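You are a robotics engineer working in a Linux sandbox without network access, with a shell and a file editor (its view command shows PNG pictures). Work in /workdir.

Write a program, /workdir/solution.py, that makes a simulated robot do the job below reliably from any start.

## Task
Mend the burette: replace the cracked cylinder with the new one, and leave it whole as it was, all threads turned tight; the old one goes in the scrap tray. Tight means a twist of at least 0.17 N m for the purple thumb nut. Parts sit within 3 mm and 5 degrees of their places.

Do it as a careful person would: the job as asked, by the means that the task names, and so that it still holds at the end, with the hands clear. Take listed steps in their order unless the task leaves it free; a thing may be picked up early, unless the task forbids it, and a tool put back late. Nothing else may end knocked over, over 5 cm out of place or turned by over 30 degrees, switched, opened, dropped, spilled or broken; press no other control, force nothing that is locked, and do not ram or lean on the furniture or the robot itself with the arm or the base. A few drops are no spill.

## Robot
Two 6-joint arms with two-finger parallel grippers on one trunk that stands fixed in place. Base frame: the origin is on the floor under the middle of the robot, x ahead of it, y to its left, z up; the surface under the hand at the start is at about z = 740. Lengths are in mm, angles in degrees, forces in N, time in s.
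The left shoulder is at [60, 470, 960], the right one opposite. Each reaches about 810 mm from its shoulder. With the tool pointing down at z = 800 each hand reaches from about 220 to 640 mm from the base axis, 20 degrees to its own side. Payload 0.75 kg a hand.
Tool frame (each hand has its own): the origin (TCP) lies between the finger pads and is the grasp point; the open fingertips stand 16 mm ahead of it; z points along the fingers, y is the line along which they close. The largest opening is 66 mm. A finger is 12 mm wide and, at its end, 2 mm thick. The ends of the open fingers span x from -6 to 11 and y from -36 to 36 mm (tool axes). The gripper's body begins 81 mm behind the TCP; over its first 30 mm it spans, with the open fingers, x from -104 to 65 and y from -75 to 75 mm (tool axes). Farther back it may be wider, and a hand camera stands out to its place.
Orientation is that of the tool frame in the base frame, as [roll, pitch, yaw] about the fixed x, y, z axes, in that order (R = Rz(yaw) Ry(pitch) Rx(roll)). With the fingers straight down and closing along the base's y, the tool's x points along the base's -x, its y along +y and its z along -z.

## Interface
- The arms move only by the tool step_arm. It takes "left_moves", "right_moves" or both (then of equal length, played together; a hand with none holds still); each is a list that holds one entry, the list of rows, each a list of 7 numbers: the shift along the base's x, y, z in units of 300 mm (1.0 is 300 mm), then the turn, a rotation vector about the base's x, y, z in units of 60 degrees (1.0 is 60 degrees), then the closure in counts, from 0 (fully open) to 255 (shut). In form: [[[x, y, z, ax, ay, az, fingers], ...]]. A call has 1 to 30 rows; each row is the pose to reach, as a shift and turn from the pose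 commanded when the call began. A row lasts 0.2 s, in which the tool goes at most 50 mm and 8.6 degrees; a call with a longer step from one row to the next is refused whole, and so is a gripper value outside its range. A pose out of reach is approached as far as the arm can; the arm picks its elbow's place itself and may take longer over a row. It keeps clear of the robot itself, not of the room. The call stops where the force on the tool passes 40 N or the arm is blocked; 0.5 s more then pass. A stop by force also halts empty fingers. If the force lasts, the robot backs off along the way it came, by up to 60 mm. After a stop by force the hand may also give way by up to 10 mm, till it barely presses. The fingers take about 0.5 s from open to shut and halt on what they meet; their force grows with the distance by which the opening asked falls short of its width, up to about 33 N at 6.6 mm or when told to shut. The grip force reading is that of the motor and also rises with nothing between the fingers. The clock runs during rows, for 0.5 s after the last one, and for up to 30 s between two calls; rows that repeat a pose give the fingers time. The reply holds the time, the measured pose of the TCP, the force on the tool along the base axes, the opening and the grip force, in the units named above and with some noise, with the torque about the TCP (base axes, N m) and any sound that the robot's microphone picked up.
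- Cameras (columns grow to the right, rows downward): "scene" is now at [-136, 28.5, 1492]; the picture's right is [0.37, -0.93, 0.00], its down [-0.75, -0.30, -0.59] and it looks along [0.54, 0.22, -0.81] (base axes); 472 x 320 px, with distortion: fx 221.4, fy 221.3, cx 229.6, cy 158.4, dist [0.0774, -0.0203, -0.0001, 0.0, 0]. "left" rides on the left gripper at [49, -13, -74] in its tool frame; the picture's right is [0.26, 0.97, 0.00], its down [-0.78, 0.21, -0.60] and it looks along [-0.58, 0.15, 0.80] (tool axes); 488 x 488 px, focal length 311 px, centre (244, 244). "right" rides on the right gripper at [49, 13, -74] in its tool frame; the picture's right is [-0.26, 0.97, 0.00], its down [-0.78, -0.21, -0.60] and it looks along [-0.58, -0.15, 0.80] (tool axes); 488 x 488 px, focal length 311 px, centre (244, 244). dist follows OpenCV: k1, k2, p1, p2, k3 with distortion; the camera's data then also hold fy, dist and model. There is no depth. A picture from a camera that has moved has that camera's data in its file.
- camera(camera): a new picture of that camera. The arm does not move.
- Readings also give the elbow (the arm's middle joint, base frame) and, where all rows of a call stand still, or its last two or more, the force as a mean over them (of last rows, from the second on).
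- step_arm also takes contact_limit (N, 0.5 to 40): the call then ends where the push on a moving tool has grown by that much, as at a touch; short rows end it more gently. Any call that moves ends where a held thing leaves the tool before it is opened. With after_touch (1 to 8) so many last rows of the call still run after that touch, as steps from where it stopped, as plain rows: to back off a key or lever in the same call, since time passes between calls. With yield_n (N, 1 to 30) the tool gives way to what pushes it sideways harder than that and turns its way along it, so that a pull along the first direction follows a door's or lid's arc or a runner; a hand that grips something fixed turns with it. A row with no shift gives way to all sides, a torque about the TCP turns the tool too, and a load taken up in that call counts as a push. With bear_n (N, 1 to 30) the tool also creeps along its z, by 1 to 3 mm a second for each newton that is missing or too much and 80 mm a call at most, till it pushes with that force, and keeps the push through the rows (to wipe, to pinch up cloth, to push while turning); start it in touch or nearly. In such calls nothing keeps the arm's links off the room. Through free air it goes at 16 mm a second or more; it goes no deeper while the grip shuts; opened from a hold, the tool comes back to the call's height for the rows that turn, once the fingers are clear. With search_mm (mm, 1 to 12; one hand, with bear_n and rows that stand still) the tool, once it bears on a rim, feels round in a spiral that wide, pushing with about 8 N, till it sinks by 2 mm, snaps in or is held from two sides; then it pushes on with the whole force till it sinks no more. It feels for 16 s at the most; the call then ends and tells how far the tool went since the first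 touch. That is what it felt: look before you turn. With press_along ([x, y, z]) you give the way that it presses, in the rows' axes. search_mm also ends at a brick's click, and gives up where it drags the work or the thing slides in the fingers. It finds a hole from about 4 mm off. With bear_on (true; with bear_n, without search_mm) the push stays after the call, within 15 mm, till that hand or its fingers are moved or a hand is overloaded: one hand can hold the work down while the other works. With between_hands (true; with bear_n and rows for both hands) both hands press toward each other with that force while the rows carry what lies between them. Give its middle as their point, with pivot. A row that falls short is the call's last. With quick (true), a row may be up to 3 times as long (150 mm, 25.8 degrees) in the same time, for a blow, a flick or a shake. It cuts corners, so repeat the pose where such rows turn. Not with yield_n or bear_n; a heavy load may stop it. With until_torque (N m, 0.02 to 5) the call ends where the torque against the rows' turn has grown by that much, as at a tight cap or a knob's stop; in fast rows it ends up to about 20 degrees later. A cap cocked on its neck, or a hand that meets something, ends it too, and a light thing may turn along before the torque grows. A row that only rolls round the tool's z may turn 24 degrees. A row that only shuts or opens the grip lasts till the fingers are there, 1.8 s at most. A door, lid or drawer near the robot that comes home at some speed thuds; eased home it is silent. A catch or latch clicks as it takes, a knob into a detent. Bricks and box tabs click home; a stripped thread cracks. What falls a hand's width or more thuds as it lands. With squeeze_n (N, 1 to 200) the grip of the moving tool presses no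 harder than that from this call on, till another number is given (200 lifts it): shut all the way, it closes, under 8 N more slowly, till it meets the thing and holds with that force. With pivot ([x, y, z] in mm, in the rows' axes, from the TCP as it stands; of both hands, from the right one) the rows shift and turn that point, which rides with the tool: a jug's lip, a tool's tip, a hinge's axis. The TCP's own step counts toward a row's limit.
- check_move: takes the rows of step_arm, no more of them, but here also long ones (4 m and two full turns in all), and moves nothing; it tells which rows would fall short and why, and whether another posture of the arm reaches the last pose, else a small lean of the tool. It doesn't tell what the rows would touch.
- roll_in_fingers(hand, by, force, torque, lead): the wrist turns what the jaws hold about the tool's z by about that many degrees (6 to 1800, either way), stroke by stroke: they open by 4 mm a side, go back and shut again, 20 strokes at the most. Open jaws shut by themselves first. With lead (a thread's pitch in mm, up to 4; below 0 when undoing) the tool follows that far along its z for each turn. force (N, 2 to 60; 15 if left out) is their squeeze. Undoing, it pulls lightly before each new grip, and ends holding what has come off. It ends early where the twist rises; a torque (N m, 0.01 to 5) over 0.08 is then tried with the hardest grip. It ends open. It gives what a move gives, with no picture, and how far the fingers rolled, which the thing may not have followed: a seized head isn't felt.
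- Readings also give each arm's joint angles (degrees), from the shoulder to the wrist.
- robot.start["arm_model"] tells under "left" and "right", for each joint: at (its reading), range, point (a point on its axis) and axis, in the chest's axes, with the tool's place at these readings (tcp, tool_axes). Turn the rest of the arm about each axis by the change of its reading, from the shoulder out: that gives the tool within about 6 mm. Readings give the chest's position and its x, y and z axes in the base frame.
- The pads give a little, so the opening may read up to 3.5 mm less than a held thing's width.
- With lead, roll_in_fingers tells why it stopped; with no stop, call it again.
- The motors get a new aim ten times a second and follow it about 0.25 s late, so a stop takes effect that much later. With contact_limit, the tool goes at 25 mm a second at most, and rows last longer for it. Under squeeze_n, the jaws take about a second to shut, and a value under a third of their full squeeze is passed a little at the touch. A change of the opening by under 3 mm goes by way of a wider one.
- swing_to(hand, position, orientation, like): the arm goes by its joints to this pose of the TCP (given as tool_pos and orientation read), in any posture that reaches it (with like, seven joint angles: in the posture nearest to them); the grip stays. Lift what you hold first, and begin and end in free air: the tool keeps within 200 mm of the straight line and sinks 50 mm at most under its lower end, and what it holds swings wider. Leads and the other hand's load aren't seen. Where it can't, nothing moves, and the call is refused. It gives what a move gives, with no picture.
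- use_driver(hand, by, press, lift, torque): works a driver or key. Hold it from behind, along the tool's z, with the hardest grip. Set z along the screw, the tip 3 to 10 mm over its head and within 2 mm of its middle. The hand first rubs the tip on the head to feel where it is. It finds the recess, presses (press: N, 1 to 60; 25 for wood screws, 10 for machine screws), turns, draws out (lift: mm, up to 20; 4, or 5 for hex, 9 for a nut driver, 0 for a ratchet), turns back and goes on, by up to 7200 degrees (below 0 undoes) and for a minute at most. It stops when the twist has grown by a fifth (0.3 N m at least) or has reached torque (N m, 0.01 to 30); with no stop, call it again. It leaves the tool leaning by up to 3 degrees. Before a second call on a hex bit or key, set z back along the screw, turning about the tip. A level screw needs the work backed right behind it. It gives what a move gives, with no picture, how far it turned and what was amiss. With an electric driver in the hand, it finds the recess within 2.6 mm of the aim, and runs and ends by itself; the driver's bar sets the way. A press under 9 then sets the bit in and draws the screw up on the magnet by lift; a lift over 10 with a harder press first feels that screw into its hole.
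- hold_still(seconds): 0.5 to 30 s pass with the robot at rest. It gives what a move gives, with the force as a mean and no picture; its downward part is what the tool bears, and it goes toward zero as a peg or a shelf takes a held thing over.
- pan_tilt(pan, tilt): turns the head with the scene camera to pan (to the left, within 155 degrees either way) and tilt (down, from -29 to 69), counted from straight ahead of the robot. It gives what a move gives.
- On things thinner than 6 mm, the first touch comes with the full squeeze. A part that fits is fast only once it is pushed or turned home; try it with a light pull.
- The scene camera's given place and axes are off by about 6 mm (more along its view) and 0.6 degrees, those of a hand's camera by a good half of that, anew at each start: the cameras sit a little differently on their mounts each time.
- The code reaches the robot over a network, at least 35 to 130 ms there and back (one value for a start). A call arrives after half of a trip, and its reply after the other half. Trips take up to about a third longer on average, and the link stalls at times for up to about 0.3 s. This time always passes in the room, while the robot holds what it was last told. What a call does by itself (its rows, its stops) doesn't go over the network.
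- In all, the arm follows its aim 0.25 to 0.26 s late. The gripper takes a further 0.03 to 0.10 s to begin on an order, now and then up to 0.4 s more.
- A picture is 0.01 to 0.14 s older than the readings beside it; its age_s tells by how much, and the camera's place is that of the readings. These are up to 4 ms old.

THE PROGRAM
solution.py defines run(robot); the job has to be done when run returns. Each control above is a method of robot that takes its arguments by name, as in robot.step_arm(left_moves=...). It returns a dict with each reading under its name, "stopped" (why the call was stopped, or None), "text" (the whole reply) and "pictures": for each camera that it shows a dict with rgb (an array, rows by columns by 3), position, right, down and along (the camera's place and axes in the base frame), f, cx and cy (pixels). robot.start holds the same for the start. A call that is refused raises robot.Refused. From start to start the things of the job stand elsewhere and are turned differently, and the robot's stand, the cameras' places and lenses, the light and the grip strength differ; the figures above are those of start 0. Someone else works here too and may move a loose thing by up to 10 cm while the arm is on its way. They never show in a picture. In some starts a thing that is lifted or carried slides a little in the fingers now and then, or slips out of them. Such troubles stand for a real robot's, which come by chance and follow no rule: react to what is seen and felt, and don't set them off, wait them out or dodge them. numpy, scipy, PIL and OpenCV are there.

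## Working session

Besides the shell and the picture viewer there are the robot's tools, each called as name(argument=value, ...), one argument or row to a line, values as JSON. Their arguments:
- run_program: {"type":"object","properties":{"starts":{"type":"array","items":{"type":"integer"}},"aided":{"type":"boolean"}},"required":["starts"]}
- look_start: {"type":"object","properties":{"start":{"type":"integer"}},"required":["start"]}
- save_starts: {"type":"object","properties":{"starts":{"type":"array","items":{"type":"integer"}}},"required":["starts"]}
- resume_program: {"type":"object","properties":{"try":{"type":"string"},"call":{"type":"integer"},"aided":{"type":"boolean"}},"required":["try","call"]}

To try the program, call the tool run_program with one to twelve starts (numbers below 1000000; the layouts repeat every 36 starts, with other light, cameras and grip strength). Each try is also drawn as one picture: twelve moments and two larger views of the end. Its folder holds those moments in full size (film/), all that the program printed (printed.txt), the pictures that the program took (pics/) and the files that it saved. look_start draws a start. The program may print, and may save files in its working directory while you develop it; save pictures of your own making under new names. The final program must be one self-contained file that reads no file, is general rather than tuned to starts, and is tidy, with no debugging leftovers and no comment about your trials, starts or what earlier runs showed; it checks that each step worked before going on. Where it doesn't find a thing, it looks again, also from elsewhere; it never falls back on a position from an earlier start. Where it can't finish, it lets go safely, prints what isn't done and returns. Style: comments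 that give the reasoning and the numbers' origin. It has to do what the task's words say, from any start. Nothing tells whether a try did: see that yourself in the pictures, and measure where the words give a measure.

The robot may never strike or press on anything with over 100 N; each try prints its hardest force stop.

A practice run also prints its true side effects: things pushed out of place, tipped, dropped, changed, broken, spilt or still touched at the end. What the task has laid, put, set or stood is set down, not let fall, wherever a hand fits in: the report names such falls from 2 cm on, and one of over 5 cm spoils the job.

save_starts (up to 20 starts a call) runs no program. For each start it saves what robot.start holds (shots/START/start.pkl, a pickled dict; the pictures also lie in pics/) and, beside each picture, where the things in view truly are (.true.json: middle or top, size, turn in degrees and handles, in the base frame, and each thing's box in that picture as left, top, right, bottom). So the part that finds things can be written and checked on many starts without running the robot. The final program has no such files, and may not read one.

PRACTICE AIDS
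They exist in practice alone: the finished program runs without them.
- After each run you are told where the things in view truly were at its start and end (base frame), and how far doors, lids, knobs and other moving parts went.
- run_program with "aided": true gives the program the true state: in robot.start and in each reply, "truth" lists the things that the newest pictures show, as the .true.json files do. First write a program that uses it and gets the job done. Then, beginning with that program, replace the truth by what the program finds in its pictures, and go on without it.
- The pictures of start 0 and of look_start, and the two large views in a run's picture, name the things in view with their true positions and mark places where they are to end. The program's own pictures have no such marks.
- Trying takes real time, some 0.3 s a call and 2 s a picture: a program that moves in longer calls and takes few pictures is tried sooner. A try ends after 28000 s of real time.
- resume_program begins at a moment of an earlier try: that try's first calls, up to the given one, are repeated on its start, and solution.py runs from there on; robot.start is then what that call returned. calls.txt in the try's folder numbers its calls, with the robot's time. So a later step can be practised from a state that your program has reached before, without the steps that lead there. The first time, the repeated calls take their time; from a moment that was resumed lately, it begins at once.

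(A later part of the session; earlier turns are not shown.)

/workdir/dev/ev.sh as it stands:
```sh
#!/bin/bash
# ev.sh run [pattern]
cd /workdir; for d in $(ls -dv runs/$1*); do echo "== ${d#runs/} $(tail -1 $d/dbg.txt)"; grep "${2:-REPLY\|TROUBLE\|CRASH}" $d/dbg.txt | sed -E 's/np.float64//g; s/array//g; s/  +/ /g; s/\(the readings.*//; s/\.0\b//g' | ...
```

```bash
cd /workdir/dev; cat src/50_bench.py
```

```text
# ---------------------------------------------------------------------------------------------
# The bench: what stands where, looking at it, and moving about without touching it
# ---------------------------------------------------------------------------------------------

ROOM = 12.0                        # kept free around a travelling hand, which trails by up to 10 mm
HEADROOM = TABLE + TUBE_HEIGHT     # a travelling hand takes this for the table: a cylinder may be put anywhere
SEATED = 2.2                       # a part that is seen less high than this over its seat is on it; the task allows 3
SPINS = [turn("z", degrees) for degrees in range(0, 360, 15)]


def spread(shift_x, shift_y, shift_z, turn_x=0.01, turn_y=0.01, turn_z=0.01):
    return np.diag(np.array([shift_x, shift_y, shift_z, turn_x, turn_y, turn_z]) ** 2)


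class Part:
    """A thing that can be moved, with the pose in which it was last seen.

    The fingers close on its width at the height `waist`, which lies `depth` ahead of the TCP. It
    comes free `entry` above its seat on the burette.
    """

    def __init__(self, name, shape, seat=None, entry=0, width=0, waist=0, depth=0, is_round=False):
        self.name, self.shape, self.frame, self.seat, self.entry = name, shape, seat, seat, entry
        self.width, self.waist, self.depth, self.is_round = width, waist, depth, is_round
        self.radius, self.middle = norm(corners(shape)[:, :2], axis=1).max(), shape[0].middle
        self.lost, self.fell = False, False  # it is no longer where it was seen; it has slipped from the fingers

    def resting(self, rotation):
        """The pose in which the part, turned like that, rests on the origin with its middle over it."""
        x, y, _ = apply(rotation, self.middle)
        return shift(-x, -y, -apply(rotation, corners(self.shape))[:, 2].min()) @ rotation

    def rests(self):
        """The ways in which it can stand or lie, about 15 degrees apart."""
        if not self.is_round:
            return [turn("z", degrees) for degrees in range(-90, 90, 15)]
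        toppled = [DOWN, *(spin @ turn("y", 90) for spin in SPINS)] if self.fell else []
        return [self.resting(rotation) for rotation in (np.eye(4), *toppled)]

    def reversed(self):
        """The pose that it would have end for end."""
        place = pose(np.r_[apply(self.frame, self.middle)[:2], apply(self.frame, corners(self.shape))[:, 2].min()])
        return place @ self.resting(pose(rotation=self.frame[:3, :3]) @ DOWN)

    def alike(self, frame, is_goal=True):
        """The poses that are as good as this one. A part that is to be left to tip over may point any way."""
        if not self.is_round:
            return [frame]
        if is_goal and is_tipping(frame):
            middle = pose(apply(frame, self.middle))
            return [middle @ yaw @ inv(middle) @ frame @ spin for yaw in SPINS for spin in SPINS[::12]]
        return [frame @ spin for spin in SPINS]

    def grip(self, lean=0, yaw=0):
        """The tool's pose in the part's frame; it leans about the line along which the fingers close."""
        return shift(z=self.waist) @ turn("z", yaw) @ turn("y", -lean) @ DOWN @ shift(z=-self.depth)

    def is_seated(self):
        return self.fitted(self.frame) and (self.frame - self.seat)[2, 3] < SEATED

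    def fitted(self, frame):
        """Whether, in that pose, the part is on the piston or the studs."""
        if self.seat is None or tilt(frame) > 20:
            return False
        return norm((frame - self.seat)[:2, 3]) < 4 and -THREAD - 3 < (frame - self.seat)[2, 3] < self.entry


class Bench:
    def __init__(self, robot):
        self.readings = dict(robot.start)
        self.arms = [Arm(robot, self.readings, side) for side in ("left", "right")]
        self.arm, self.ready = None, set()    # the one arm that is over the table; those that know their errors
        self.held, self.in_hand = None, None  # the part in its fingers, and that part's pose in the tool frame
        self.misses = 0                       # looks in a row that did not make out the burette
        self.parts, self.fixtures = [], [PLATFORM]

    def bodies(self, *without):
        if self.held:
            self.held.frame = self.arm.tool @ self.in_hand
        known = (part for part in self.parts if part.frame is not None and not (part.lost and part.fell))
        return [*self.fixtures, *((part.shape, part.frame) for part in known if part not in without)]

    # -- the scene camera

    def overview(self, pan):
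        """A picture of the table from the head; the tilt puts the middle of the arms' reach in its middle."""
        self.arms[0].call("pan_tilt", pan=pan, tilt=52)
        view = View(self.arms[0].call("camera", camera="scene")["pictures"]["scene"])
        view.number = _S["n"]  #D
        return view

    def survey(self):
        """Find the burette, which from now on defines the coordinates, and what stands around it."""
        for arm in self.arms:
            arm.move(arm.home, speed=40)
        for pan in (5, -15, 25):
            view = self.overview(pan)
            view.expect(self.fixtures)
            for frame in view.search(WHOLE_SHAPE, [turn("z", degrees) for degrees in range(-90, 90, 10)],
                                     grid(range(280, 650, 6), range(-400, 400, 6), [TABLE]))[:3]:
                six, _, share, count = view.fit([(WHOLE_SHAPE, frame)], frame, spread(5, 5, 0.01, turn_z=6), reach=4)
                note("burette", to_six(frame @ from_six(six)), share, count)  #D
                if share > 0.6:
                    self.furnish(view, frame @ from_six(six))
                    return
        raise Trouble("the burette is not in sight")

    def furnish(self, view, burette):
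        self.burette = burette
        self.fixtures = [(BASE_SHAPE, burette), PLATFORM, *self.leaflet(view)]
        self.nuts = [Part(f"{side} thumb nut", NUT_SHAPE, burette @ shift(0, y, NUT_SEAT + THREAD), STUD_TOP - NUT_SEAT - THREAD,
                          24, 9.5, 10.5, True) for side, y in (("right", -STUD_Y), ("left", STUD_Y))]
        self.head = Part("valve head", HEAD_SHAPE, burette @ shift(z=SEAT), STUD_TOP - SEAT, 36, 9, 11)
        self.old, self.new = (Part(name, shape, burette @ shift(z=DECK), PISTON_TOP - DECK, 30, 48, 8, True)
                              for name, shape in (("cracked cylinder", CRACKED_SHAPE), ("new cylinder", TUBE_SHAPE)))
        self.tray = Part("scrap tray", TRAY_SHAPE)
        self.new.frame = None
        for nut in self.nuts:
            nut.frame = nut.seat @ shift(z=-THREAD)
        self.parts = [*self.nuts, self.head, self.old, self.new, self.tray]
        for part in (self.tray, self.new):
            part.frame = next(iter(self.candidates(view, part)), None)
            part.lost = part.frame is None or part is self.new  # from so far, glass is only a guess
            note(part.name, part.frame is not None and to_six(part.frame))  #D
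        # For places 5 mm apart: how far the bare table goes on around each.
        places = grid(range(150, 800, 5), range(-500, 600, 5), [TABLE])
        bare = likeness(view.sample(view.colour, view.project(places)), BARE) > 0.1
        margins = 5 * cv2.distanceTransform(cv2.medianBlur(bare.reshape(130, -1).astype(np.uint8), 3), cv2.DIST_L2, 5).ravel()
        self.bare = np.c_[places, margins][(margins > 25) & (places[:, 0] % 15 == 0) & (places[:, 1] % 15 == 0)]

    def leaflet(self, view):
        """The leaflet behind the burette, if there is one: its foot is a long line between table and white paper."""
        guesses = grid(range(60, 330, 5), range(-150, 151, 20), range(-36, 37, 2))
        x, y, angle = guesses.T[:, :, None]
        cos, sin = np.cos(np.radians(angle)), np.sin(np.radians(angle))
        green = np.minimum(1.5 * likeness(view.colour, BARE), 1).astype(np.float32)
        paper = likeness(view.colour, WHITE[1]).astype(np.float32)

        def beside(image, behind, along=np.linspace(-205, 205, 24)):
            offsets = np.stack([x + behind * cos - along * sin, y + behind * sin + along * cos, 0 * x * along], -1)
            return view.sample(image, view.project(self.burette[:3, 3] + offsets))

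        score = ((beside(green, -9) * (beside(paper, 9) - beside(green, 9))).mean(1)
                 - 0.15 * beside(paper, 15, np.array([-225, 225])).mean(1))
        x, y, angle = guesses[score.argmax()]
        note("leaflet", x, y, angle, score.max())  #D
        return [(LEAFLET_SHAPE, pose(self.burette[:3, 3] + (x, y, 0)) @ turn("z", angle))] if score.max() > 0.25 else []

    # -- the hand camera

    def nearest(self, point):
        return min(self.arms, key=lambda arm: norm(point - arm.shoulder) - 10 * (arm is self.arm))

    def use(self, arm):
        """Let this arm take over the table. The first time, it learns its errors by looking at the burette."""
        if self.arm is not arm:
            self.withdraw()
            self.arm = arm
        if arm in self.ready:
            return
        looks, calibrated = 0, False
        for away, yaw in ((290, 0), (220, 60), (220, -60), (260, 20), (240, -40), (240, 45), (300, -15), (200, 30), (200, -30)):
            self.travel(self.vantage(apply(self.burette, (0, 0, 50)), away, yaw))
            calibrated = calibrated or arm.calibrate_camera()
            looks = looks + 1 if self.look().anchored else 0
            if looks == 3:
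                self.ready.add(arm)
                return
            if not looks:  # the looks disagree, and the first may be the wrong one
                arm.forget_errors()
        raise Trouble(f"the {arm.side} hand's camera does not make out the burette")

    def withdraw(self):
        if self.arm:
            self.travel(self.arm.home)
            self.arm = None

    def vantage(self, point, away, yaw, lean=0):
        """A pose with the point that far from the camera, in the open part of the picture: beyond the fingertips, or beside their load."""
        camera = self.arm.mount[:3, 3]
        target = camera + away * unit(((10, 55 * self.arm.mirror, 60) if self.held else (-20, 0, 60)) - camera)
        tool = self.arm.facing(point) @ turn("z", yaw) @ turn("y", -lean) @ DOWN @ pose(-target)
        return self.above(self.arm.within_reach(tool, target))

    def look(self):
        """A picture from the working hand, whose place is then corrected by where the burette's base shows.

        A seated head helps an arm that is still far off to the right fit, but sits too loosely for fine work.
        """
        view = self.arm.look()
        helps = self.arm not in self.ready and self.head is not self.held and not self.head.lost and self.head.is_seated()
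        base, *others = self.bodies(self.head) if helps else self.bodies()
        view.anchored = self.arm.locate(view, [base, (HEAD_SHAPE, self.head.seat)] if helps else [base], others)
        self.misses = 0 if view.anchored else self.misses + 1
        return view

    def measure(self, view, part, guesses, doubt=6, expected=True):
        """Fit the part to the picture from poses of which one may be good to `doubt` mm. Tells whether it is there."""
        fits = []
        for frame in guesses:
            middle = pose(apply(frame, part.middle))
            reach = np.clip(2.5 * doubt * view.focal / norm((middle - view.camera)[:3, 3]), 10, 45)
            # The height takes up the arm's error. What fell may be cocked.
            cocking = 5 if part.fell and frame[2, 2] > 0.7 and (part is self.head or frame[2, 3] > TABLE + 20) else 0.01
            turning = 0.01 if part.is_round and abs(frame[2, 2]) > 0.7 else doubt
            six, _, share, count = view.fit([(part.shape, frame)], middle, spread(doubt, doubt, 2, cocking, cocking, turning),
                                            self.bodies(part), reach)
            note("measure", part.name, "pic", view.number, six, "share %.2f" % share, count, to_six(inv(self.burette) @ middle @ from_six(six) @ inv(middle) @ frame), truth(part.name))  #D
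            # Where the part is not expected it takes more: a sliver of outline could be anything's.
            enough = 16 if expected else np.clip(0.5 * len(view.outline([(part.shape, frame)])[0]), 16, 40)
            if share > (0.6 if expected else 0.7) and count >= enough and abs(six[2]) < 6:
                # Against a guess speak the points that were missed, and having to lift the part off what it rests on.
                fits.append((count * (3 - 2 / share) - six[2] ** 2, middle @ from_six(six) @ inv(middle) @ frame))
        if fits:
            part.frame, part.lost = max(fits, key=lambda fit: fit[0])[1], False
        return bool(fits)

    def candidates(self, view, part):
        """Poses in which the part may be showing: on the table, and after a fall also in the tray or on the burette."""
        spots = grid(range(220, 750, 4), range(-450, 550, 4), [TABLE])
        if part.fell:
            spots[self.in_tray(spots), 2] += TRAY_FLOOR
            spots = np.vstack([spots, apply(self.burette, grid(range(-54, 55, 4), range(-62, 63, 4), [DECK - 1])),
                               apply(self.head.frame, grid(range(-16, 17, 4), range(-56, 57, 4), [NUT_SEAT - SEAT]))])
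        view.expect(self.bodies(part))
        return view.search(part.shape, part.rests(), spots)

    def in_tray(self, points):
        return (abs(apply(inv(self.tray.frame), points)) < (52, 47, 40)).all(-1)

    def spot(self, view, part):
        """Look for the part where it was, or on its seat if it fell, then all over the picture."""
        if part.frame is None:
            guesses = []
        elif not (part.lost and part.fell):
            guesses = [part.frame]
        else:
            guesses = [shift(z=z) @ part.seat for z in np.linspace(0, part.entry, 4)]
        if self.measure(view, part, guesses):
            return True
        before = part.frame
        if not self.measure(view, part, self.candidates(view, part), expected=False):
            return False
        if part is self.new and tilt(part.frame) > 45:
            # Its ends look alike, but it topples away from where its foot lands, and then rolls without turning.
            way = before[:3, 2] if tilt(before) > 45 else apply(part.frame, part.middle) - before[:3, 3]
            if part.frame[:3, 2] @ np.r_[unit(way[:2]), 1] < 0:
                part.frame = part.reversed()
        return True

    def find(self, part):
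        """Look for the part from several sides, first around its last place, then around the burette."""
        middles = [self.burette[:3, 3] + (x, y, 0) for x, y in ((0, -170), (0, 170), (-120, 0), (100, 0))]
        if part.frame is not None:
            middles.insert(0, np.r_[part.frame[:2, 3], TABLE])
        for middle, yaw in itertools.product(middles, (0, 60, -60)):
            if not self.held:
                self.use(self.arm if self.arm and self.arm.overreach(pose(middle) @ DOWN) < 150 else self.nearest(middle))
            self.travel(self.vantage(middle, 310, yaw))
            if self.spot(self.look(), part):
                return
        raise Trouble(f"the {part.name} is nowhere to be seen")

    # -- moving about

    def clearance(self, tool):
        """How much room the working hand and its load have in that pose."""
        points = self.arm.surface(self.arm.gap)
        if self.held:
            points = np.vstack([points, apply(self.in_hand, surface(self.held.shape[0]))])
        points = apply(tool, points)
        return min(distance(points, self.bodies(self.held)).min(), points[:, 2].min() - HEADROOM)

    def above(self, tool):
        """The lowest pose straight over this one with room to travel."""
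        for rise in range(0, 200, 4):
            if self.clearance(self.arm.within_reach(shift(z=rise) @ tool)) > ROOM + 1:
                return shift(z=rise) @ tool
        raise Trouble("there is no room for the hand")

    def travel(self, goal):
        """Go straight up, across by the joints as low as there is room, and straight down."""
        arm, start = self.arm, self.arm.tool
        for level in np.arange(min(start[2, 3], goal[2, 3]), TABLE + 400, 12):
            up, over = (shift(z=max(0, level - end[2, 3])) @ end for end in (start, goal))
            first, last = arm.solve(up), arm.solve(over)
            across = np.linspace(first, last, int(norm((over - up)[:3, 3]) / 12 + abs(last - first)[3:].max() / 12) + 2)
            if all(self.clearance(arm.true_pose(joints, arm.errors)) > ROOM for joints in across):
                arm.follow([*arm.line(start, up), last, *arm.line(over, goal)])
                return
        raise Trouble("there is no free way for the hand")
```

```bash
cd /workdir/dev; sed -n 1,290p src/60_job.py
```

```text
# ---------------------------------------------------------------------------------------------
# The job
# ---------------------------------------------------------------------------------------------

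SLIP_ON = 16.0   # the fingers open this much wider than a part
SQUEEZE = 5.0    # and ask for this much less: about 20 N, firm but no danger to glass
STROKE = 160.0   # the wrist rolls this far either way, 15 degrees short of its stops
TIGHT = 0.17     # N m, from the task
# Up to 0.15 N m of the twist that is read is friction in the wrist and on the valve head, and the
# fingers slip from about 0.47 N m on.
FULL_TWIST = TIGHT + 0.275


class Job(Bench):

    # -- choosing grips and places

    def strain(self, arm, part, frame, grip):
        """How awkward it is to hold the part in that pose with that grip; infinite where it won't do."""
        tool = frame @ grip
        slant = 180 - tilt(tool)
        if slant > 50:
            return np.inf
        spare = -max(arm.overreach(tool), arm.overreach(shift(z=part.entry * part.fitted(frame) + 4) @ tool))
        if spare < -8:
            return np.inf
        _, shoulder, _, twist, wrist, roll = arm.solve(tool)
        if shoulder > 68 or abs(twist) > 100 or not 15 < wrist < 121 or abs(roll) > 155:
            return np.inf
        points = apply(tool, arm.surface(part.width + SLIP_ON))
        room, height = distance(points, self.bodies(part)).min(), points[:, 2].min() - min(frame[2, 3], TABLE)
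        if room < 0.5 or height < -part.width / 3:  # to spare the table, the grip may end up to that much higher
            return np.inf
        return ((slant / 17) ** 2 + abs(roll) / 150 + 12 / room + (max(0, 20 - spare) / 8) ** 2
                + max(0, 2 - height) ** 2 + max(0, shoulder - 64))

    def easiest(self, arm, part, frames, grip):
        """The least strain over these poses of the part, and the pose that has it."""
        strains = [self.strain(arm, part, frame, grip) for frame in frames]
        return min(strains), frames[np.argmin(strains)]

    def carry_plan(self, part, source, target):
        """The best way to take the part from one pose to another in one grip: cost, arm, grip, and pose at the source."""
        best = np.inf, None, None, None
        for lean, arm, yaw in itertools.product(sorted(range(-174, 181, 6), key=abs), self.arms, (0,) if part.is_round else (-90, 90)):
            cost, grip = 3 * (arm is not self.arm) + 2 * (lean < 0), part.grip(lean, yaw)
            slants = abs(abs(lean) - np.array([tilt(source), tilt(target)]))
            if slants.max() < 45 and cost + ((slants / 17) ** 2).sum() < best[0]:
                strain, frame = self.easiest(arm, part, part.alike(source, False), grip)
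                if cost + strain < best[0]:
                    cost += strain + self.easiest(arm, part, part.alike(target), grip)[0]
                    best = min(best, (cost, arm, grip, frame), key=lambda plan: plan[0])
        return best

    def free_places(self, part, arms):
        """A few places on the bare table for the part, best first: roomy, near the burette and in these arms' reach."""
        places, margins = self.bare[:, :3], self.bare[:, 3]
        room = np.minimum(margins + 10, distance(places + (0, 0, 10), self.bodies(part))) - part.radius
        far = np.max([norm((places - arm.shoulder)[:, :2], axis=1) for arm in arms], axis=0)
        offsets = places - self.burette[:3, 3]
        costs = norm(offsets, axis=1) + np.maximum(offsets[:, 0], 0) + 3 * np.maximum(far - 550, 0) + np.maximum(60 - room, 0) ** 2 / 5
        if not part.is_round:  # it is gripped across, which takes room on the platform's side too
            costs += 6 * np.maximum(190 - distance(places, [PLATFORM]), 0)
        best = []
        for place in places[np.argsort(costs)]:
            if len(best) < 4 and all(norm(place - other) > 40 for other in best):
                best.append(place)
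        return [pose(place, self.burette[:3, :3]) for place in best]

    def route(self, part, target):
        """The next carry toward the target (None for any free place): arm, grip, and poses at the source and the end.

        A toppled part is first righted by quarter turns, whose last 10 degrees it does by its own
        weight. Where no single grip does well at both ends, the part is set down on the way.
        """
        lie, arm = 90 * round(tilt(part.frame) / 90), self.nearest(part.frame[:3, 3])
        targets = [target]
        if lie or target is None:
            targets = [place @ part.resting(turn("y", max(lie - 80, 0))) for place in self.free_places(part, [arm])[:2]]
        plans = [(*self.carry_plan(part, part.frame, target), target) for target in targets]
        if min(plan[0] for plan in plans) > (35 if lie else 14):
            places = self.free_places(part, [arm, self.nearest(targets[0][:3, 3])])
            for place, yaw in itertools.product(places, SPINS[::3] if lie else SPINS[:1]):
                place = place @ part.resting(yaw @ turn("y", lie))
                onward = self.carry_plan(part, place, targets[0])[0] + 5
                if onward < min(plan[0] for plan in plans) and (lie or norm((place - part.frame)[:3, 3]) > 30):
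                    cost, *plan = self.carry_plan(part, part.frame, place)
                    plans.append((cost + onward, *plan, place))
        cost, *plan = min(plans, key=lambda plan: plan[0])
        note("route", part.name, [(round(p[0], 1), p[1] and p[1].side, p[1] and round(180 - tilt(p[2])), p[4][:2, 3]) for p in plans])  #D
        if cost == np.inf:
            part.lost = True
            raise Trouble(f"no grip on the {part.name} is free and in reach")
        return plan

    def place_for_held(self, target=None):
        """The target, if the held part can be put there with the grip that it is in; else a free place, upright if it may be."""
        part, arm = self.held, self.arm
        places = [place @ part.resting(turn("y", degrees)) for degrees, place
                  in itertools.product((0, 10, 100, 170), self.free_places(part, [arm]))]
        for place in places if target is None else (target, *places):
            if self.easiest(arm, part, part.alike(place), inv(self.in_hand))[0] < np.inf:
                return place
        raise Trouble(f"the {part.name} can't be set down as it is held")

    # -- taking and putting

    def check_hold(self):
        """Make sure that the part is still between the fingers, and see how it sits there: it may slide."""
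        part, arm = self.held, self.arm
        view, pads, best = self.look(), shift(z=part.depth), 0.45
        for in_hand in [self.in_hand @ shift(z=-slid) for slid in (0, 5, 10, 15)]:
            six, _, share, count = view.fit([(part.shape, arm.tool @ in_hand)], arm.tool @ pads, spread(2, 0.4, 2, 0.6, 4, 0.6),
                                            self.bodies(part), 18)
            note("inhand", part.name, "pic", view.number, six, "share %.2f" % share, count, "at", to_six(inv(self.burette) @ arm.tool @ pads @ from_six(six) @ inv(pads) @ in_hand), truth(part.name))  #D
            if share > best:
                best, self.in_hand = share, pads @ from_six(six) @ inv(pads) @ in_hand
            if best > 0.65:
                break
        else:  # not clearly seen: give the fingers time to close on nothing
            arm.grip(part.width - SQUEEZE)
        if arm.gap < part.width - 3.5:
            raise Trouble(f"the {part.name} is not between the fingers")
        return view

    def confirm(self, part):
        """Look at the part that the hand is about to take: someone may have moved it."""
        view = self.look()
        if view.sees(view.project(apply(part.frame, corners(part.shape)))).mean() < 0.5:
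            return  # a leaning hand has it in sight only from lower down
        # Only from close by does it show which way up a fallen nut lies.
        guesses = [part.frame, part.reversed()] if part.fell and part in self.nuts else [part.frame]
        if not (part.fitted(part.frame) and view.anchored or self.measure(view, part, guesses)):
            part.lost = not self.spot(view, part)
            raise Trouble(f"the {part.name} is not where it was")
        if tilt(inv(guesses[0]) @ part.frame) > 30:
            raise Trouble(f"the {part.name} does not lie as it seemed to")

    def close_on(self, part, grip):
        """Come down around the part in three steps, with a look after each, and grip it."""
        arm = self.arm
        arm.grip(part.width + SLIP_ON)
        self.travel(self.above(shift(z=30) @ part.frame @ grip))
        self.confirm(part)
        top = apply(part.frame, corners(part.shape))[:, 2].max() - apply(part.frame, (0, 0, part.waist))[2]
        arm.move(shift(z=top + FINGERTIP) @ part.frame @ grip)
        dip = min(part.frame[2, 3], TABLE) - apply(part.frame @ grip, arm.surface(arm.gap))[:, 2].min()
        for _ in range(2):
            self.confirm(part)
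            arm.settle(shift(z=max(0, dip - 1)) @ part.frame @ grip, 1)
        # The closing fingers bring the part to their middle.
        in_hand = pose((inv(arm.tool) @ part.frame @ grip)[:3, 3] * (1, 0, 1)) @ inv(grip)
        arm.grip(part.width - SQUEEZE)
        if abs(arm.gap - part.width) > 3:
            raise Trouble(f"the fingers closed to {arm.gap} mm on the {part.name}")
        self.held, self.in_hand = part, in_hand

    def lift_off(self):
        """Lift the held part off the piston or the studs. If it is seen to stay there, the fingers let it go."""
        part, arm = self.held, self.arm
        with contextlib.suppress(Trouble):  # the look tells more than the stop
            arm.move(shift(z=part.entry + 9 + (part.seat - arm.tool @ self.in_hand)[2, 3]) @ arm.tool, speed=5, free=False)
        self.check_hold()
        if part.fitted(arm.tool @ self.in_hand):
            self.let_go()
            raise Trouble(f"the {part.name} does not come off")

    def let_go(self):
        part, arm = self.held, self.arm
        part.frame, self.held = arm.tool @ self.in_hand, None
        arm.release(part.width + SLIP_ON)
        arm.move(self.above(shift(z=35) @ arm.tool), speed=12)

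    def lower(self, place, height, speed=3):
        """Lead the held part to that height over a place, where it may touch. Gives the height that it has then."""
        self.arm.move(shift(z=height) @ place @ inv(self.in_hand), speed, free=False)
        self.check_hold()
        return (self.arm.tool @ self.in_hand - place)[2, 3]

    def insert(self, seat):
        """Slide the held part down the piston or the studs. There is under 1 mm of play, so retries aim that far aside."""
        part, arm = self.held, self.arm
        ahead = unit(arm.tool[:3, 0] * (1, 1, 0))  # first along the line of sight, where the camera judges worst
        for along, across in ((0, 0), (0.7, 0), (-0.7, 0), (0, 0.7), (0, -0.7), (1.5, 0), (-1.5, 0)):
            place = pose(along * ahead + across * np.cross((0, 0, 1), ahead)) @ seat
            for _ in range(2):
                arm.settle(shift(z=part.entry + 3) @ place @ inv(self.in_hand))
                self.check_hold()
            arm.settle(shift(z=part.entry + 3) @ place @ inv(self.in_hand))
            if self.lower(place, part.entry - 6) < part.entry - 2.5 and self.lower(place, -2.5) < SEATED:
                return
            arm.move(shift(z=part.entry + 8) @ place @ inv(self.in_hand), speed=5, free=False)
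        raise Trouble(f"the {part.name} does not go down to its seat")

    def check_place(self, view, place):
        """See that nothing has been moved onto the place for the held part, nor the tray from under it."""
        into_tray = self.in_tray(place[:3, 3])
        before = self.tray.frame
        for other in self.parts:
            if other is not self.held and not other.fitted(other.frame) and norm((other.frame - place)[:2, 3]) < 160 + other.radius:
                if not self.spot(view, other) and into_tray and other is self.tray:
                    self.find(other)
        if into_tray and norm((self.tray.frame - before)[:2, 3]) > 20:
            raise Trouble("the scrap tray is not where it was")
        if not into_tray and distance(place[:3, 3] + (0, 0, 10), self.bodies(self.held)) < self.held.radius + 8:
            raise Trouble(f"the place for the {self.held.name} is no longer free")

    def put(self, place):
        """Set the held part down at the place, let go, and see where it then is."""
        part, arm = self.held, self.arm
        strain, place = self.easiest(arm, part, part.alike(place), inv(self.in_hand))
        note("put", part.name, strain, place[:3, 3])  #D
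        if strain == np.inf:
            raise Trouble(f"the {part.name} can't be set down as it is held")
        over = self.above(shift(z=part.entry * part.fitted(place) + 8) @ place @ inv(self.in_hand))
        self.travel(over)
        view = self.check_hold()
        if part.fitted(place):
            self.insert(place)
        else:
            self.check_place(view, place)
            if self.in_tray(place[:3, 3]):
                place = pose(apply(self.tray.frame, (0, 0, TRAY_FLOOR)), place[:3, :3])
            if norm((arm.tool - over)[:2, 3]) > 20:
                self.travel(over)
            arm.settle(shift(z=8) @ place @ inv(self.in_hand), 2)
            self.check_hold()
            self.lower(place, -3.5, speed=4)
        self.let_go()
        part.fell = tilt(place) > 5
        part.lost = is_tipping(place) or not self.measure(self.look(), part, [place], 2 if part.fitted(place) else 4)

    def bring(self, part, where):
        """One move toward having the part on its "seat", in the "tray", or "aside". Tells whether it was there already."""
        if part.lost:
            self.find(part)
        if not self.held and {"seat": part.is_seated(), "aside": part.frame[2, 3] < TABLE + 20,
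                              "tray": self.in_tray(apply(part.frame, part.middle)) and not part.fell}[where]:
            return True
        target = {"seat": part.seat, "tray": self.tray.frame @ shift(z=TRAY_FLOOR), "aside": None}[where]
        if part in self.nuts and where == "aside" and not self.held and part.fitted(part.frame):
            self.undo(part)
        if self.held:
            place = self.place_for_held(target)
        else:
            arm, grip, part.frame, place = self.route(part, target)
            planned_blind = arm not in self.ready
            self.use(arm)
            if planned_blind:  # now that the arm knows its errors, another grip may be better
                return False
            self.close_on(part, grip)
            if part.fitted(part.frame):
                self.lift_off()
        self.put(place)
        return False

    def scrap(self):
        """Put the cracked cylinder in the tray. If it has slipped into it, it is stood up, or left lying where it can't be."""
        try:
            self.insist(self.bring, self.old, "tray")
        except Trouble:
            if self.held:
                raise
            self.find(self.old)
            if not self.in_tray(apply(self.old.frame, self.old.middle)):
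                raise
        return True

    # -- the scale

    def face_scale(self):
        """Turn the new cylinder so that its scale reads from the front. The burette works without, so this ends nothing."""
        for _ in range(7):
            try:
                if self.turn_scale():
                    return True
            except Trouble as trouble:
                note("TROUBLE", trouble)  #D
                print(f"Trying again: {trouble}.")
                self.recover()
                self.insist(self.bring, self.new, "seat")
        print("The new cylinder's scale could not be turned to the front.")
        return True

    def turn_scale(self):
        """Look at the scale, and turn it by one stroke. Tells whether it was at the front already."""
        self.use(self.nearest(self.new.seat[:3, 3]))  # the farther arm may reach it only leaning
        arm, tube = self.arm, self.new
        front, middle = bearing(-self.burette[:, 0]), apply(tube.seat, tube.middle)
```

```bash
cd /workdir/dev; sed -n 291,520p src/60_job.py; cat drop.py hook.py
```

```text
        self.travel(self.vantage(middle, 140, wrap(front - bearing(arm.shoulder - middle)), lean=20))
        view = self.look()
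        if not self.measure(view, tube, [tube.seat], 2):
            tube.lost = tube.fell = True
            raise Trouble("the new cylinder is not seen on its seat")
        facing = view.scale_bearing(pose(tube.frame[:3, 3]), self.bodies(tube))
        note("scale", "pic", view.number, facing, front, truth("new cyl"))  #D
        # The studs leave the fingers 55 degrees to either side. A scale out of sight is at least that far round.
        angle = 110 if facing is None else np.clip(wrap(front - facing), -110, 110)
        if abs(angle) < 3:
            return True
        # A light grip with the very tips: farther down, the fingers would not pass the studs.
        level = shift(z=TUBE_HEIGHT - 10 + FINGERTIP) @ tube.seat
        start = min((level @ turn("z", yaw - angle / 2) @ DOWN for yaw in (-90, 90)), key=lambda tool: abs(arm.solve(tool)[5] - arm.mirror * angle / 2))
        arm.grip(tube.width + 8)
        self.travel(self.above(start))
        arm.settle(shift(z=14) @ start, 1)
        self.look()
        arm.settle(start, 1)
        arm.stroke(arm.joints[5] - arm.mirror * angle, tube.width - 2.5, 0)
        self.state("scale turn")  #D
        arm.release(tube.width + 8)
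        arm.move(self.above(arm.tool), speed=10)
        return False

    # -- the nuts

    def nut_height(self, nut):
        """Look how many mm, and so turns, the nut on its stud stands over the valve head."""
        view = self.look()
        frame = pose(np.r_[nut.seat[:2, 3], nut.frame[2, 3]])
        six, _, share, count = view.fit([(nut.shape, frame)], frame, spread(0.3, 0.3, 5, 1, 1), self.bodies(nut), 20)
        note("nut", "pic", view.number, six, "share %.2f" % share, count, "height", frame[2, 3] + six[2] - nut.seat[2, 3] + THREAD, truth("nut"))  #D
        if share < 0.5:
            raise Trouble(f"the {nut.name} is not seen on its stud")
        nut.frame = frame @ shift(z=six[2])
        return nut.frame[2, 3] - nut.seat[2, 3] + THREAD

    def around(self, nut):
        """The tool's pose with the fingers around the nut and the wrist's axis along the stud."""
        tool = self.arm.facing(nut.frame[:3, 3]) @ nut.grip() @ shift(z=1.5)
        return shift(z=max(0, 4.5 - self.tip_room(self.arm.within_reach(tool)))) @ tool

    @staticmethod
    def tip_room(tool):
        """How far the fingertips, 20 mm from the wrist's axis, pass over the valve head when it rolls in this pose."""
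        return tool[2, 3] - FINGERTIP - 20 * norm(tool[:2, 2]) - TABLE - NUT_SEAT

    def reach_for(self, nut):
        """Bring the open fingers of the nearer arm around the nut. Gives the nut's height."""
        self.use(self.nearest(nut.seat[:3, 3]))
        self.arm.grip(nut.width + SLIP_ON)
        self.travel(self.above(shift(z=25) @ self.around(nut)))
        self.nut_height(nut)
        self.arm.settle(self.around(nut), 1)
        return self.nut_height(nut)

    def regrip(self, nut, roll):
        """Let the nut go and roll the wrist back; off the middle or too low, the fingers would catch on the way."""
        arm, goal = self.arm, self.around(nut)

        def as_rolled(tool):
            return tool @ turn("z", bearing((inv(tool) @ arm.tool)[:, 0]))

        if self.off_middle(nut) > 3 or self.tip_room(arm.tool) < 4:
            arm.release(nut.width + SLIP_ON)
            arm.settle(as_rolled(shift(z=max(0, 7 - self.tip_room(arm.within_reach(goal)))) @ goal), 1.6)
        arm.wind_back(roll, nut.width + 12, goal)
        arm.settle(as_rolled(goal), 1.8)

    def off_middle(self, nut):
        return norm(apply(inv(self.arm.tool) @ nut.frame, nut.middle)[:2])

    def undo(self, nut):
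        """Turn the nut anticlockwise till it follows a light pull. Ends holding it."""
        height = reckoned = self.reach_for(nut)
        arm = self.arm
        for _ in range(14):
            self.regrip(nut, STROKE * arm.mirror)
            # Only a tight nut needs the hardest grip.
            arm.stroke(-STROKE * arm.mirror, nut.width - (7 if height < 1 else 4), 0)
            self.state("undo")  #D
            height, reckoned = self.nut_height(nut), reckoned + 2 * STROKE / 360
            if (height > THREAD - 0.3 or (reckoned > THREAD and height > THREAD - 1.2)) and self.comes_free(nut):
                self.lift_off()
                return
        raise Trouble(f"the {nut.name} does not come off")

    def comes_free(self, nut):
        """Pull with about 10 N. Tells whether the nut is seen to follow: the hand also rises when the fingers slide."""
        arm, start, stood = self.arm, self.arm.tool, nut.frame
        arm.send([(arm.straining(7), nut.width - SQUEEZE)] * 4)
        note("pull", "rise", (arm.tool - start)[2, 3], "F", self.readings[arm.side + "_wrist_force"], truth("nut"))  #D
        if (arm.tool - start)[2, 3] < 1.5:
            return False
        self.held, self.in_hand = nut, shift(z=(start - stood @ nut.grip())[2, 3]) @ inv(nut.grip())
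        self.check_hold()
        if (arm.tool @ self.in_hand - stood)[2, 3] < 1:
            self.held, nut.frame = None, stood
        return self.held is nut

    def tighten(self, nut):
        """Run the nut down in whole strokes, then in small steps till the twist is well over what is asked."""
        height = self.reach_for(nut)
        arm, reckoned, twists = self.arm, min(height, THREAD), []
        for _ in range(18):
            self.regrip(nut, -STROKE * arm.mirror)
            # Fingers that slip on a tight nut walk off it, so a whole stroke must end before it is home.
            if height > 2 or min(height, reckoned) > 1.15:
                arm.stroke(STROKE * arm.mirror, nut.width - 3, -2 * (height > THREAD - 2))  # a push helps the thread catch
                reckoned -= 2 * STROKE / 360
                self.state("run")  #D
            else:
                twists.append(self.pull_tight(nut))
                # A weak grip slips before the full twist; a little less, three times over, does as well.
                if twists[-1] > FULL_TWIST or sum(twist > FULL_TWIST - 0.1 for twist in twists) >= 3:
                    break
            height = self.nut_height(nut)
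        else:
            raise Trouble(f"the {nut.name} does not come tight")
        arm.release(nut.width + SLIP_ON)
        arm.move(self.above(shift(z=25) @ arm.tool), speed=12)
        if self.nut_height(nut) > 1.5:
            raise Trouble(f"the {nut.name} has jammed above the valve head")
        return True

    def pull_tight(self, nut):
        """One stroke in small steps with the hardest grip. Gives the greatest twist that was read.

        Once the nut is home the twist grows by 0.011 N m a degree, so then the steps are smaller still.
        """
        arm, twists = self.arm, [TIGHT]
        arm.grip(0)
        while arm.joints[5] * arm.mirror < STROKE - 10 and twists[-1] < FULL_TWIST:
            step = 18 if twists[-1] < TIGHT else 7
            if arm.send([(arm.backward(arm.aim) + (0, 0, 0, 0, 0, step * arm.mirror), 0)]):
                break
            self.state("tighten")  #D
            twists.append(self.readings[arm.side + "_ft_torque"][2])
            if self.off_middle(nut) > 3.5:
                break
        return max(twists)

    def state(self, tag):  #D
        arm = self.arm  #D
        note(tag, "tool", apply(inv(self.burette), arm.tool[:3, 3]), "tilt", arm.tool[:2, 2] * 57.3, "q6", arm.joints[5], "gap", arm.gap, *(self.readings[arm.side + k] for k in ("_grasp_force", "_wrist_force", "_ft_torque")))  #D

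    def fasten(self, nut):
        return self.bring(nut, "seat") and self.tighten(nut)

    # -- the whole

    def recover(self):
        """After a step that failed: get the hand clear, keeping hold of a part that it still has."""
        part, arm = self.held, self.arm
        if not arm:
            return
        with contextlib.suppress(Trouble):
            if not part and arm.gap > arm.asked_gap + 2:
                arm.release(min(arm.gap + SLIP_ON, OPEN))
            arm.move(self.above(arm.tool), speed=10, free=False)
        if part and arm.gap < part.width - 3:
            part.frame, part.lost, part.fell, self.held = arm.tool @ self.in_hand, True, True, None
        if self.misses >= 2:
            self.ready.discard(arm)

    def insist(self, step, *arguments):
        """Repeat a step till it tells that it is done; give up when the same trouble keeps coming back."""
        troubles = []
        for _ in range(20):
            try:
                if step(*arguments):
                    return
            except Trouble as trouble:
                note("TROUBLE", trouble)  #D
                self.recover()
                troubles.append(str(trouble))
                if troubles.count(troubles[-1]) > 3:
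                    raise
                print(f"Trying again: {trouble}.")
        raise Trouble("many tries have not helped")

    def take_stock(self):
        if not self.parts:
            self.survey()
        self.use(self.nearest(self.nuts[0].seat[:3, 3]))
        for part in self.parts:
            if part.lost:
                self.find(part)
        return True

    def leave(self):
        """Set down what is still held, and take the hand away."""
        if self.held:
            self.put(self.place_for_held())
        self.withdraw()
        return True

    def steps(self):
        """The job as what each step is to bring about, the step, and its arguments."""
        return [*((f"take off the {part.name}", self.bring, part, "aside") for part in (*self.nuts, self.head)),
                ("put the cracked cylinder in the scrap tray", self.scrap),
                ("fit the new cylinder", self.bring, self.new, "seat"),
                ("turn its scale to the front", self.face_scale),
                ("put the valve head back", self.bring, self.head, "seat"),
                *((f"put the {nut.name} back and tighten it", self.fasten, nut) for nut in reversed(self.nuts))]

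    def mend(self):
        left = [("mend the burette",)]
        try:
            self.insist(self.take_stock)
            left = self.steps()
            while left:
                self.insist(*left[0][1:])
                left.pop(0)
            print("The burette is mended.")
        except Trouble as trouble:
            print(f"Giving up: {trouble}. Not done: {'; '.join(step[0] for step in left)}.")
        try:
            self.insist(self.leave)
        except Trouble as trouble:
            print(f"The hand is not clear: {trouble}.")


def run(robot):
    Job(robot).mend()

# ---- forced drops
_put, _call = Job.put, Arm.call
def put(self, place):
    if 'rng' not in _S:
        _S['rng'] = np.random.default_rng(int(abs(sum(_S['start']['left_tool_pos']) + sum(_S['start']['left_wrist_force'])) * 10) + SEED); _S['dropped'] = set()
    key = (self.held.name, self.held.fitted(place))
    if key not in _S['dropped'] and not self.held.fell:
        _S['dropped'].add(key)
        if _S['rng'].random() < CHANCE(*key): _S['drop'] = int(_S['rng'].integers(6, 13))
    return _put(self, place)
_send = Arm.send
def send(self, steps, **o):
    if 'drop' in _S:
        poses, last = [], self.backward(self.aim)
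        for aim, g in steps: poses += self.split(last, aim); last = aim
        k = min(_S.pop('drop'), len(poses) - 2); js = [self.backward(p) for p in poses]
        note('FORCED DROP', k, len(poses))
        return _send(self, [*((j, g) for j in js[:k]), (js[k], g + 9), *[(js[k + 1], g + 9)] * 2, *[(js[k + 1], g)] * 2]) or 'held thing left the tool'
    return _send(self, steps, **o)
Job.put, Arm.send = put, send
Job.tighten = lambda self, nut: True

# ---- dev hooks
import pickle, time as _time, glob as _glob, os as _os
np.set_printoptions(precision=2, suppress=True, linewidth=250)
_S = dict(log=[], views=[], t=0, n=0, truth=[], echo=False, pics=[], known={})
def note(*a):
    a = [round(float(x), 2) if isinstance(x, (float, np.floating)) else x for x in a]
    if _S['echo']: print(len(_S['log']), *a); return
    if _S.get('mute'): return
    with open('dbg.txt', 'a') as f: print(len(_S['log']), '%.0fs' % _S['t'], *a, file=f)
def keep_view(arm, view):
    view.number = _S['n']
    _S['views'].append(dict(n=_S['n'], call=len(_S['log']), side=arm.side, gap=arm.gap, mount=arm.mount, joints=arm.joints, guess=view.camera, view=view, truth=_S['truth']))
    for old in _S['views'][:-12]: _freeze(old)
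def _freeze(old):
    if old['view'] is not None:
        old.update({k: getattr(old['view'], k, None) for k in ('camera', 'drawn', 'located')}); old['view'] = None
def truth(name):
    return [(t['centre'], t['yaw'], t['tilt']) for t in _S['truth'] if name.replace('left ','').replace('right ','') in t['name'] and 'centre' in t]
class ReplayEnd(BaseException): pass
class Logged:
    def __init__(s, robot, replay=None):
        s.r = robot; s.old = None
        s.Refused = robot.Refused if robot else type('Refused', (Exception,), {})
        if replay:
            s.old = pickle.load(open(f'/workdir/runs/{replay[0]}/log.pkl', 'rb')); s.upto = replay[1]; s.start = s.old['start']
        else: s.start = robot.start
        _S['start'] = s.start
    def __getattr__(s, n):
        def g(**k):
            i = len(_S['log'])
            if s.old and i < s.upto:
                if i >= len(s.old['log']): raise ReplayEnd('end of log')
                n0, k0, o = s.old['log'][i]
                if n0 != n or set(k0) != set(k): raise ReplayEnd(f'replay diverged at {i}: {n0} {n}')
                o = {**o, 'pictures': {c: {**p, 'rgb': cv2.imdecode(s.old['pics'][_S['n'] + j], 1)} for j, (c, p) in enumerate(o['pictures'].items())}}
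            else:
                if s.r is None: raise ReplayEnd('end')
                o = getattr(s.r, n)(**k)
            _S['t'] = o.get('time', _S['t']); _S['truth'] = o.get('truth', []); _S['n'] += len(o.get('pictures', {}))
            if s.r: _S['pics'] += [cv2.imencode('.png', np.asarray(p['rgb']), [cv2.IMWRITE_PNG_COMPRESSION, 1])[1] for p in o.get('pictures', {}).values()]
            _S['log'].append((n, k, {**o, 'text': '', 'pictures': {c: {**p, 'rgb': None} for c, p in o.get('pictures', {}).items()}}))
            odd = {a: b for a, b in o.items() if a not in s.start and 'joints allow' not in a and a not in ('taken', 'truth', 'stops so far') and 'mean force' not in a}
            if odd or o['stopped']: note('REPLY', n, o['stopped'], odd)
            return o
        return g
_run = run
def run(robot):
    t = _time.time()
    try: _run(Logged(robot, globals().get('REPLAY')))
    except Exception:
        import traceback; note('CRASH', traceback.format_exc()); print('CRASH', traceback.format_exc().splitlines()[-1])
    finally:
        note('real', _time.time() - t, 'cpu', _time.process_time(), 'pics', _S['n'])
        for old in _S['views']: _freeze(old)
        pickle.dump(_S, open('log.pkl', 'wb'))
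```

```bash
cd /workdir; dev/ev.sh 033 "TROUBLE\|FORCED\|CRASH" 110 | awk '{ if ($1=="==") print; else {$1=""; print}}' | cut -c1-110 | head -130; cat dev/lib.py dev/show.py dev/zoom.py
```

```text
== 033_start2 424 740s real 952.71 cpu 82.75 pics 140
 107s FORCED DROP 7 33
 111s TROUBLE the left arm was stopped: held thing left the tool
 218s FORCED DROP 11 23
 222s TROUBLE the left arm was stopped: held thing left the tool
 270s FORCED DROP 6 14
 274s TROUBLE the left arm was stopped: held thing left the tool
 296s TROUBLE something is in the left hand's way
 313s TROUBLE the cracked cylinder is not where it was
 503s FORCED DROP 10 12
 507s TROUBLE the right arm was stopped: held thing left the tool
 524s TROUBLE the new cylinder is not where it was
 696s TROUBLE the right thumb nut is not where it was
== 033_start5 200 513s real 899.85 cpu 187.17 pics 68
 261s FORCED DROP 6 15
 264s TROUBLE the left arm was stopped: held thing left the tool
 268s TROUBLE no grip on the cracked cylinder is free and in reach
== 033_start7 443 982s real 1295.66 cpu 228.11 pics 166
 232s FORCED DROP 11 31
 236s TROUBLE the left arm was stopped: held thing left the tool
 241s TROUBLE no grip on the left thumb nut is free and in reach
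 373s FORCED DROP 6 14
 376s TROUBLE the left arm was stopped: held thing left the tool
 513s FORCED DROP 8 15
 517s TROUBLE the right arm was stopped: held thing left the tool
 629s FORCED DROP 10 15
 633s TROUBLE the left arm was stopped: held thing left the tool
 716s TROUBLE the valve head is nowhere to be seen
== 033_start8 1400 4418s real 5360.18 cpu 1707.97 pics 604
 114s FORCED DROP 6 32
 117s TROUBLE the left arm was stopped: held thing left the tool
 264s TROUBLE the cracked cylinder does not come off
 312s FORCED DROP 11 16
 317s TROUBLE the left arm was stopped: held thing left the tool
 447s TROUBLE the cracked cylinder is not where it was
 552s TROUBLE the cracked cylinder is nowhere to be seen
 784s TROUBLE the cracked cylinder is not where it was
 1004s TROUBLE the cracked cylinder is nowhere to be seen
 1129s TROUBLE the cracked cylinder is not where it was
 1357s TROUBLE the cracked cylinder is nowhere to be seen
 1599s TROUBLE the cracked cylinder is not where it was
 1965s TROUBLE the cracked cylinder is nowhere to be seen
 2438s TROUBLE the cracked cylinder is not where it was
 2546s TROUBLE the cracked cylinder is nowhere to be seen
 2677s TROUBLE the cracked cylinder is not where it was
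 2782s TROUBLE the cracked cylinder is nowhere to be seen
 3133s TROUBLE the cracked cylinder is not where it was
 3371s TROUBLE the cracked cylinder is nowhere to be seen
 3614s TROUBLE the cracked cylinder is not where it was
 3839s TROUBLE the cracked cylinder is nowhere to be seen
 4193s TROUBLE the cracked cylinder is not where it was
 4299s TROUBLE the cracked cylinder is nowhere to be seen
== 033_start10 238 520s real 767.54 cpu 63.52 pics 98
 229s FORCED DROP 6 33
 232s TROUBLE the left arm was stopped: held thing left the tool
 303s TROUBLE the left thumb nut is nowhere to be seen
== 033_start12 188 373s real 500.71 cpu 46.82 pics 67
 104s FORCED DROP 10 31
 108s TROUBLE the left arm was stopped: held thing left the tool
 250s FORCED DROP 6 14
 254s TROUBLE the left arm was stopped: held thing left the tool
 308s FORCED DROP 8 19
 311s TROUBLE the left arm was stopped: held thing left the tool
 330s TROUBLE no grip on the new cylinder is free and in reach
== 033_start14 399 625s real 786.49 cpu 37.17 pics 125
 285s TROUBLE the cracked cylinder does not come off
 359s TROUBLE the cracked cylinder is not where it was
 378s FORCED DROP 7 15
 382s TROUBLE the left arm was stopped: held thing left the tool
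== 033_start18 822 2611s real 3326.1 cpu 1029.88 pics 374
 113s FORCED DROP 6 22
 117s TROUBLE the left arm was stopped: held thing left the tool
 229s FORCED DROP 7 14
 232s TROUBLE the left arm was stopped: held thing left the tool
 256s FORCED DROP 7 14
 260s TROUBLE the left arm was stopped: held thing left the tool
 359s TROUBLE the cracked cylinder is nowhere to be seen
 548s TROUBLE the cracked cylinder is not where it was
 649s TROUBLE the cracked cylinder is nowhere to be seen
 974s TROUBLE the cracked cylinder is not where it was
 1080s TROUBLE the cracked cylinder is nowhere to be seen
== 033_start20 782 2524s real 3413.21 cpu 1091.77 pics 353
 207s FORCED DROP 6 33
 210s TROUBLE the left arm was stopped: held thing left the tool
 286s FORCED DROP 9 15
 289s TROUBLE the left arm was stopped: held thing left the tool
 396s TROUBLE the cracked cylinder is nowhere to be seen
== 033_start23 194 448s real 767.07 cpu 133.81 pics 66
 258s FORCED DROP 6 15
 262s TROUBLE the left arm was stopped: held thing left the tool
 265s TROUBLE no grip on the cracked cylinder is free and in reach
== 033_start27 783 2290s real 2950.72 cpu 781.89 pics 345
 274s FORCED DROP 12 16
 279s TROUBLE the left arm was stopped: held thing left the tool
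 377s TROUBLE the cracked cylinder is nowhere to be seen
 590s TROUBLE no grip on the cracked cylinder is free and in reach
 712s TROUBLE the cracked cylinder is nowhere to be seen
 1784s TROUBLE no grip on the cracked cylinder is free and in reach
 1886s TROUBLE the cracked cylinder is nowhere to be seen
== 033_start33 375 648s real 860.51 cpu 52.49 pics 122
 121s FORCED DROP 12 22
 125s TROUBLE the right arm was stopped: held thing left the tool
 228s FORCED DROP 12 32
 233s TROUBLE the left arm was stopped: held thing left the tool
 276s FORCED DROP 12 14
 281s TROUBLE the left arm was stopped: held thing left the tool
 304s FORCED DROP 7 16
 308s TROUBLE the right arm was stopped: held thing left the tool
 572s FORCED DROP 7 15
 576s TROUBLE the left arm was stopped: held thing left the tool
import glob,re,json
for _f in sorted(glob.glob('/workdir/dev/src/*.py')): exec(compile(open(_f).read(),_f,'exec'))
if 'run' not in globals(): run=None
exec(open('/workdir/dev/hook.py').read()); _S['echo']=True
def shot(s): return pickle.load(open(f'/workdir/shots/{s}/start.pkl','rb'))
def true_things(s): return {t['name']:t for c in('scene','left','right') for t in json.load(open(f'/workdir/shots/{s%36}/pics/000_{c}.true.json'))['things']}
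def load(run): return pickle.load(open(f'/workdir/runs/{run}/log.pkl','rb'))
def picfile(run,n): return sorted(f for f in glob.glob(f'/workdir/runs/{run}/pics/*.png') if '/000_' not in f)[n-1]
def picture(f):
    p=json.load(open(f[:-3]+'json')); p['rgb']=cv2.imread(f)[...,::-1].copy(); return p
def getpic(S,n):
    p=[p for _,_,o in S['log'] for p in o['pictures'].values()][n-1]; return {**p,'rgb':cv2.imdecode(S['pics'][n-1],1)}
def getview(run,n,S=None,key='camera'):
    S=S or load(run); v=[v for v in S['views'] if v['n']==n]
    if not v: view=View(getpic(S,n)); view.number=n; return view,None
    v=v[0]; view=View(getpic(S,n),v[key]); view.number=n
    for side in(-1,1):
        o=view.project(finger(v['gap'],side),v['mount']).astype(np.int32); cv2.fillPoly(view.open,[o],0); cv2.polylines(view.open,[o],True,0,11)
    return view,v
def render(view,drawn=None,sc=1,mask=True):
    im=cv2.resize(view.rgb[...,::-1],None,fx=sc,fy=sc,interpolation=cv2.INTER_CUBIC)
    for px,ok in (drawn or getattr(view,'drawn',None) or []):
        for u,k in zip(px,ok): cv2.circle(im,tuple(int(x) for x in np.round(np.clip((u+.5)*sc-.5,-9,9999))),0,(0,255,255) if k else (0,0,255),-1)
    cv2.putText(im,str(getattr(view,'number','')),(3,14),0,.5,(0,255,255))
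    return im
def sheet(T,n,f='/workdir/dev/m.png'):
    h=max(t.shape[0] for t in T); w=max(t.shape[1] for t in T); T=[np.pad(t,((0,h-t.shape[0]),(0,w-t.shape[1]),(0,0))) for t in T]
    n=min(n,len(T)); T=T+[T[0]*0]*(-len(T)%n); cv2.imwrite(f,np.vstack([np.hstack(T[i:i+n]) for i in range(0,len(T),n)]))
def stage(run,pic,S=None):
    """Job with the burette from the log and parts at their true places at that picture."""
    S=S or load(run); e=_S['echo']; _S['echo']=False; _S['mute']=True; job=Job(Logged(None,(run,0))); ov=getview('',1,S)[0]; job.overview=lambda pan:ov
    for a in job.arms: a.move=lambda *a,**k:None
    job.survey(); view,v=getview('',pic,S); job.arm=job.arms[v['side']=='right']
    for m in re.finditer(r'measure (.*?) pic (\d+) \[.*?\] share (\S+) (\d+) \[(.*?)\]',open(f'/workdir/runs/{run}/dbg.txt').read()):
        if int(m[2])<pic and float(m[3])>.7 and int(m[4])>19: next(p for p in job.parts if p.name==m[1]).frame=job.burette@from_six(np.array(m[5].split(),float))
    _S['echo']=e; return job,view
# show.py run cols scale n n n ...
import sys; exec(open('/workdir/dev/lib.py').read())
r,cols,sc,*ns=sys.argv[1:]; S=load(r); T=[]
for n in ns:
    view,v=getview(r,int(n),S); T.append(render(view,v and v['drawn'],float(sc)))
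sheet(T,int(cols))
# zoom.py run cols scale half x,y,z n n n : crops about a world point
import sys; exec(open('/workdir/dev/lib.py').read())
r,cols,sc,h,*ns=sys.argv[1:]; S=load(r); T=[]; sc=float(sc); h=int(h)
for n in ns:
    if ',' in n: p=np.array([float(x) for x in n.split(',')]); continue
    over=n.endswith('o'); view,v=getview(r,int(n.strip('o')),S); u=view.project(p) if len(p)==3 else p
    im=render(view,v and v['drawn'] if over else None,sc); T.append(cv2.getRectSubPix(im,(int(2*h*sc),)*2,tuple(np.round(u*sc)+.5)))
sheet(T,int(cols))
```

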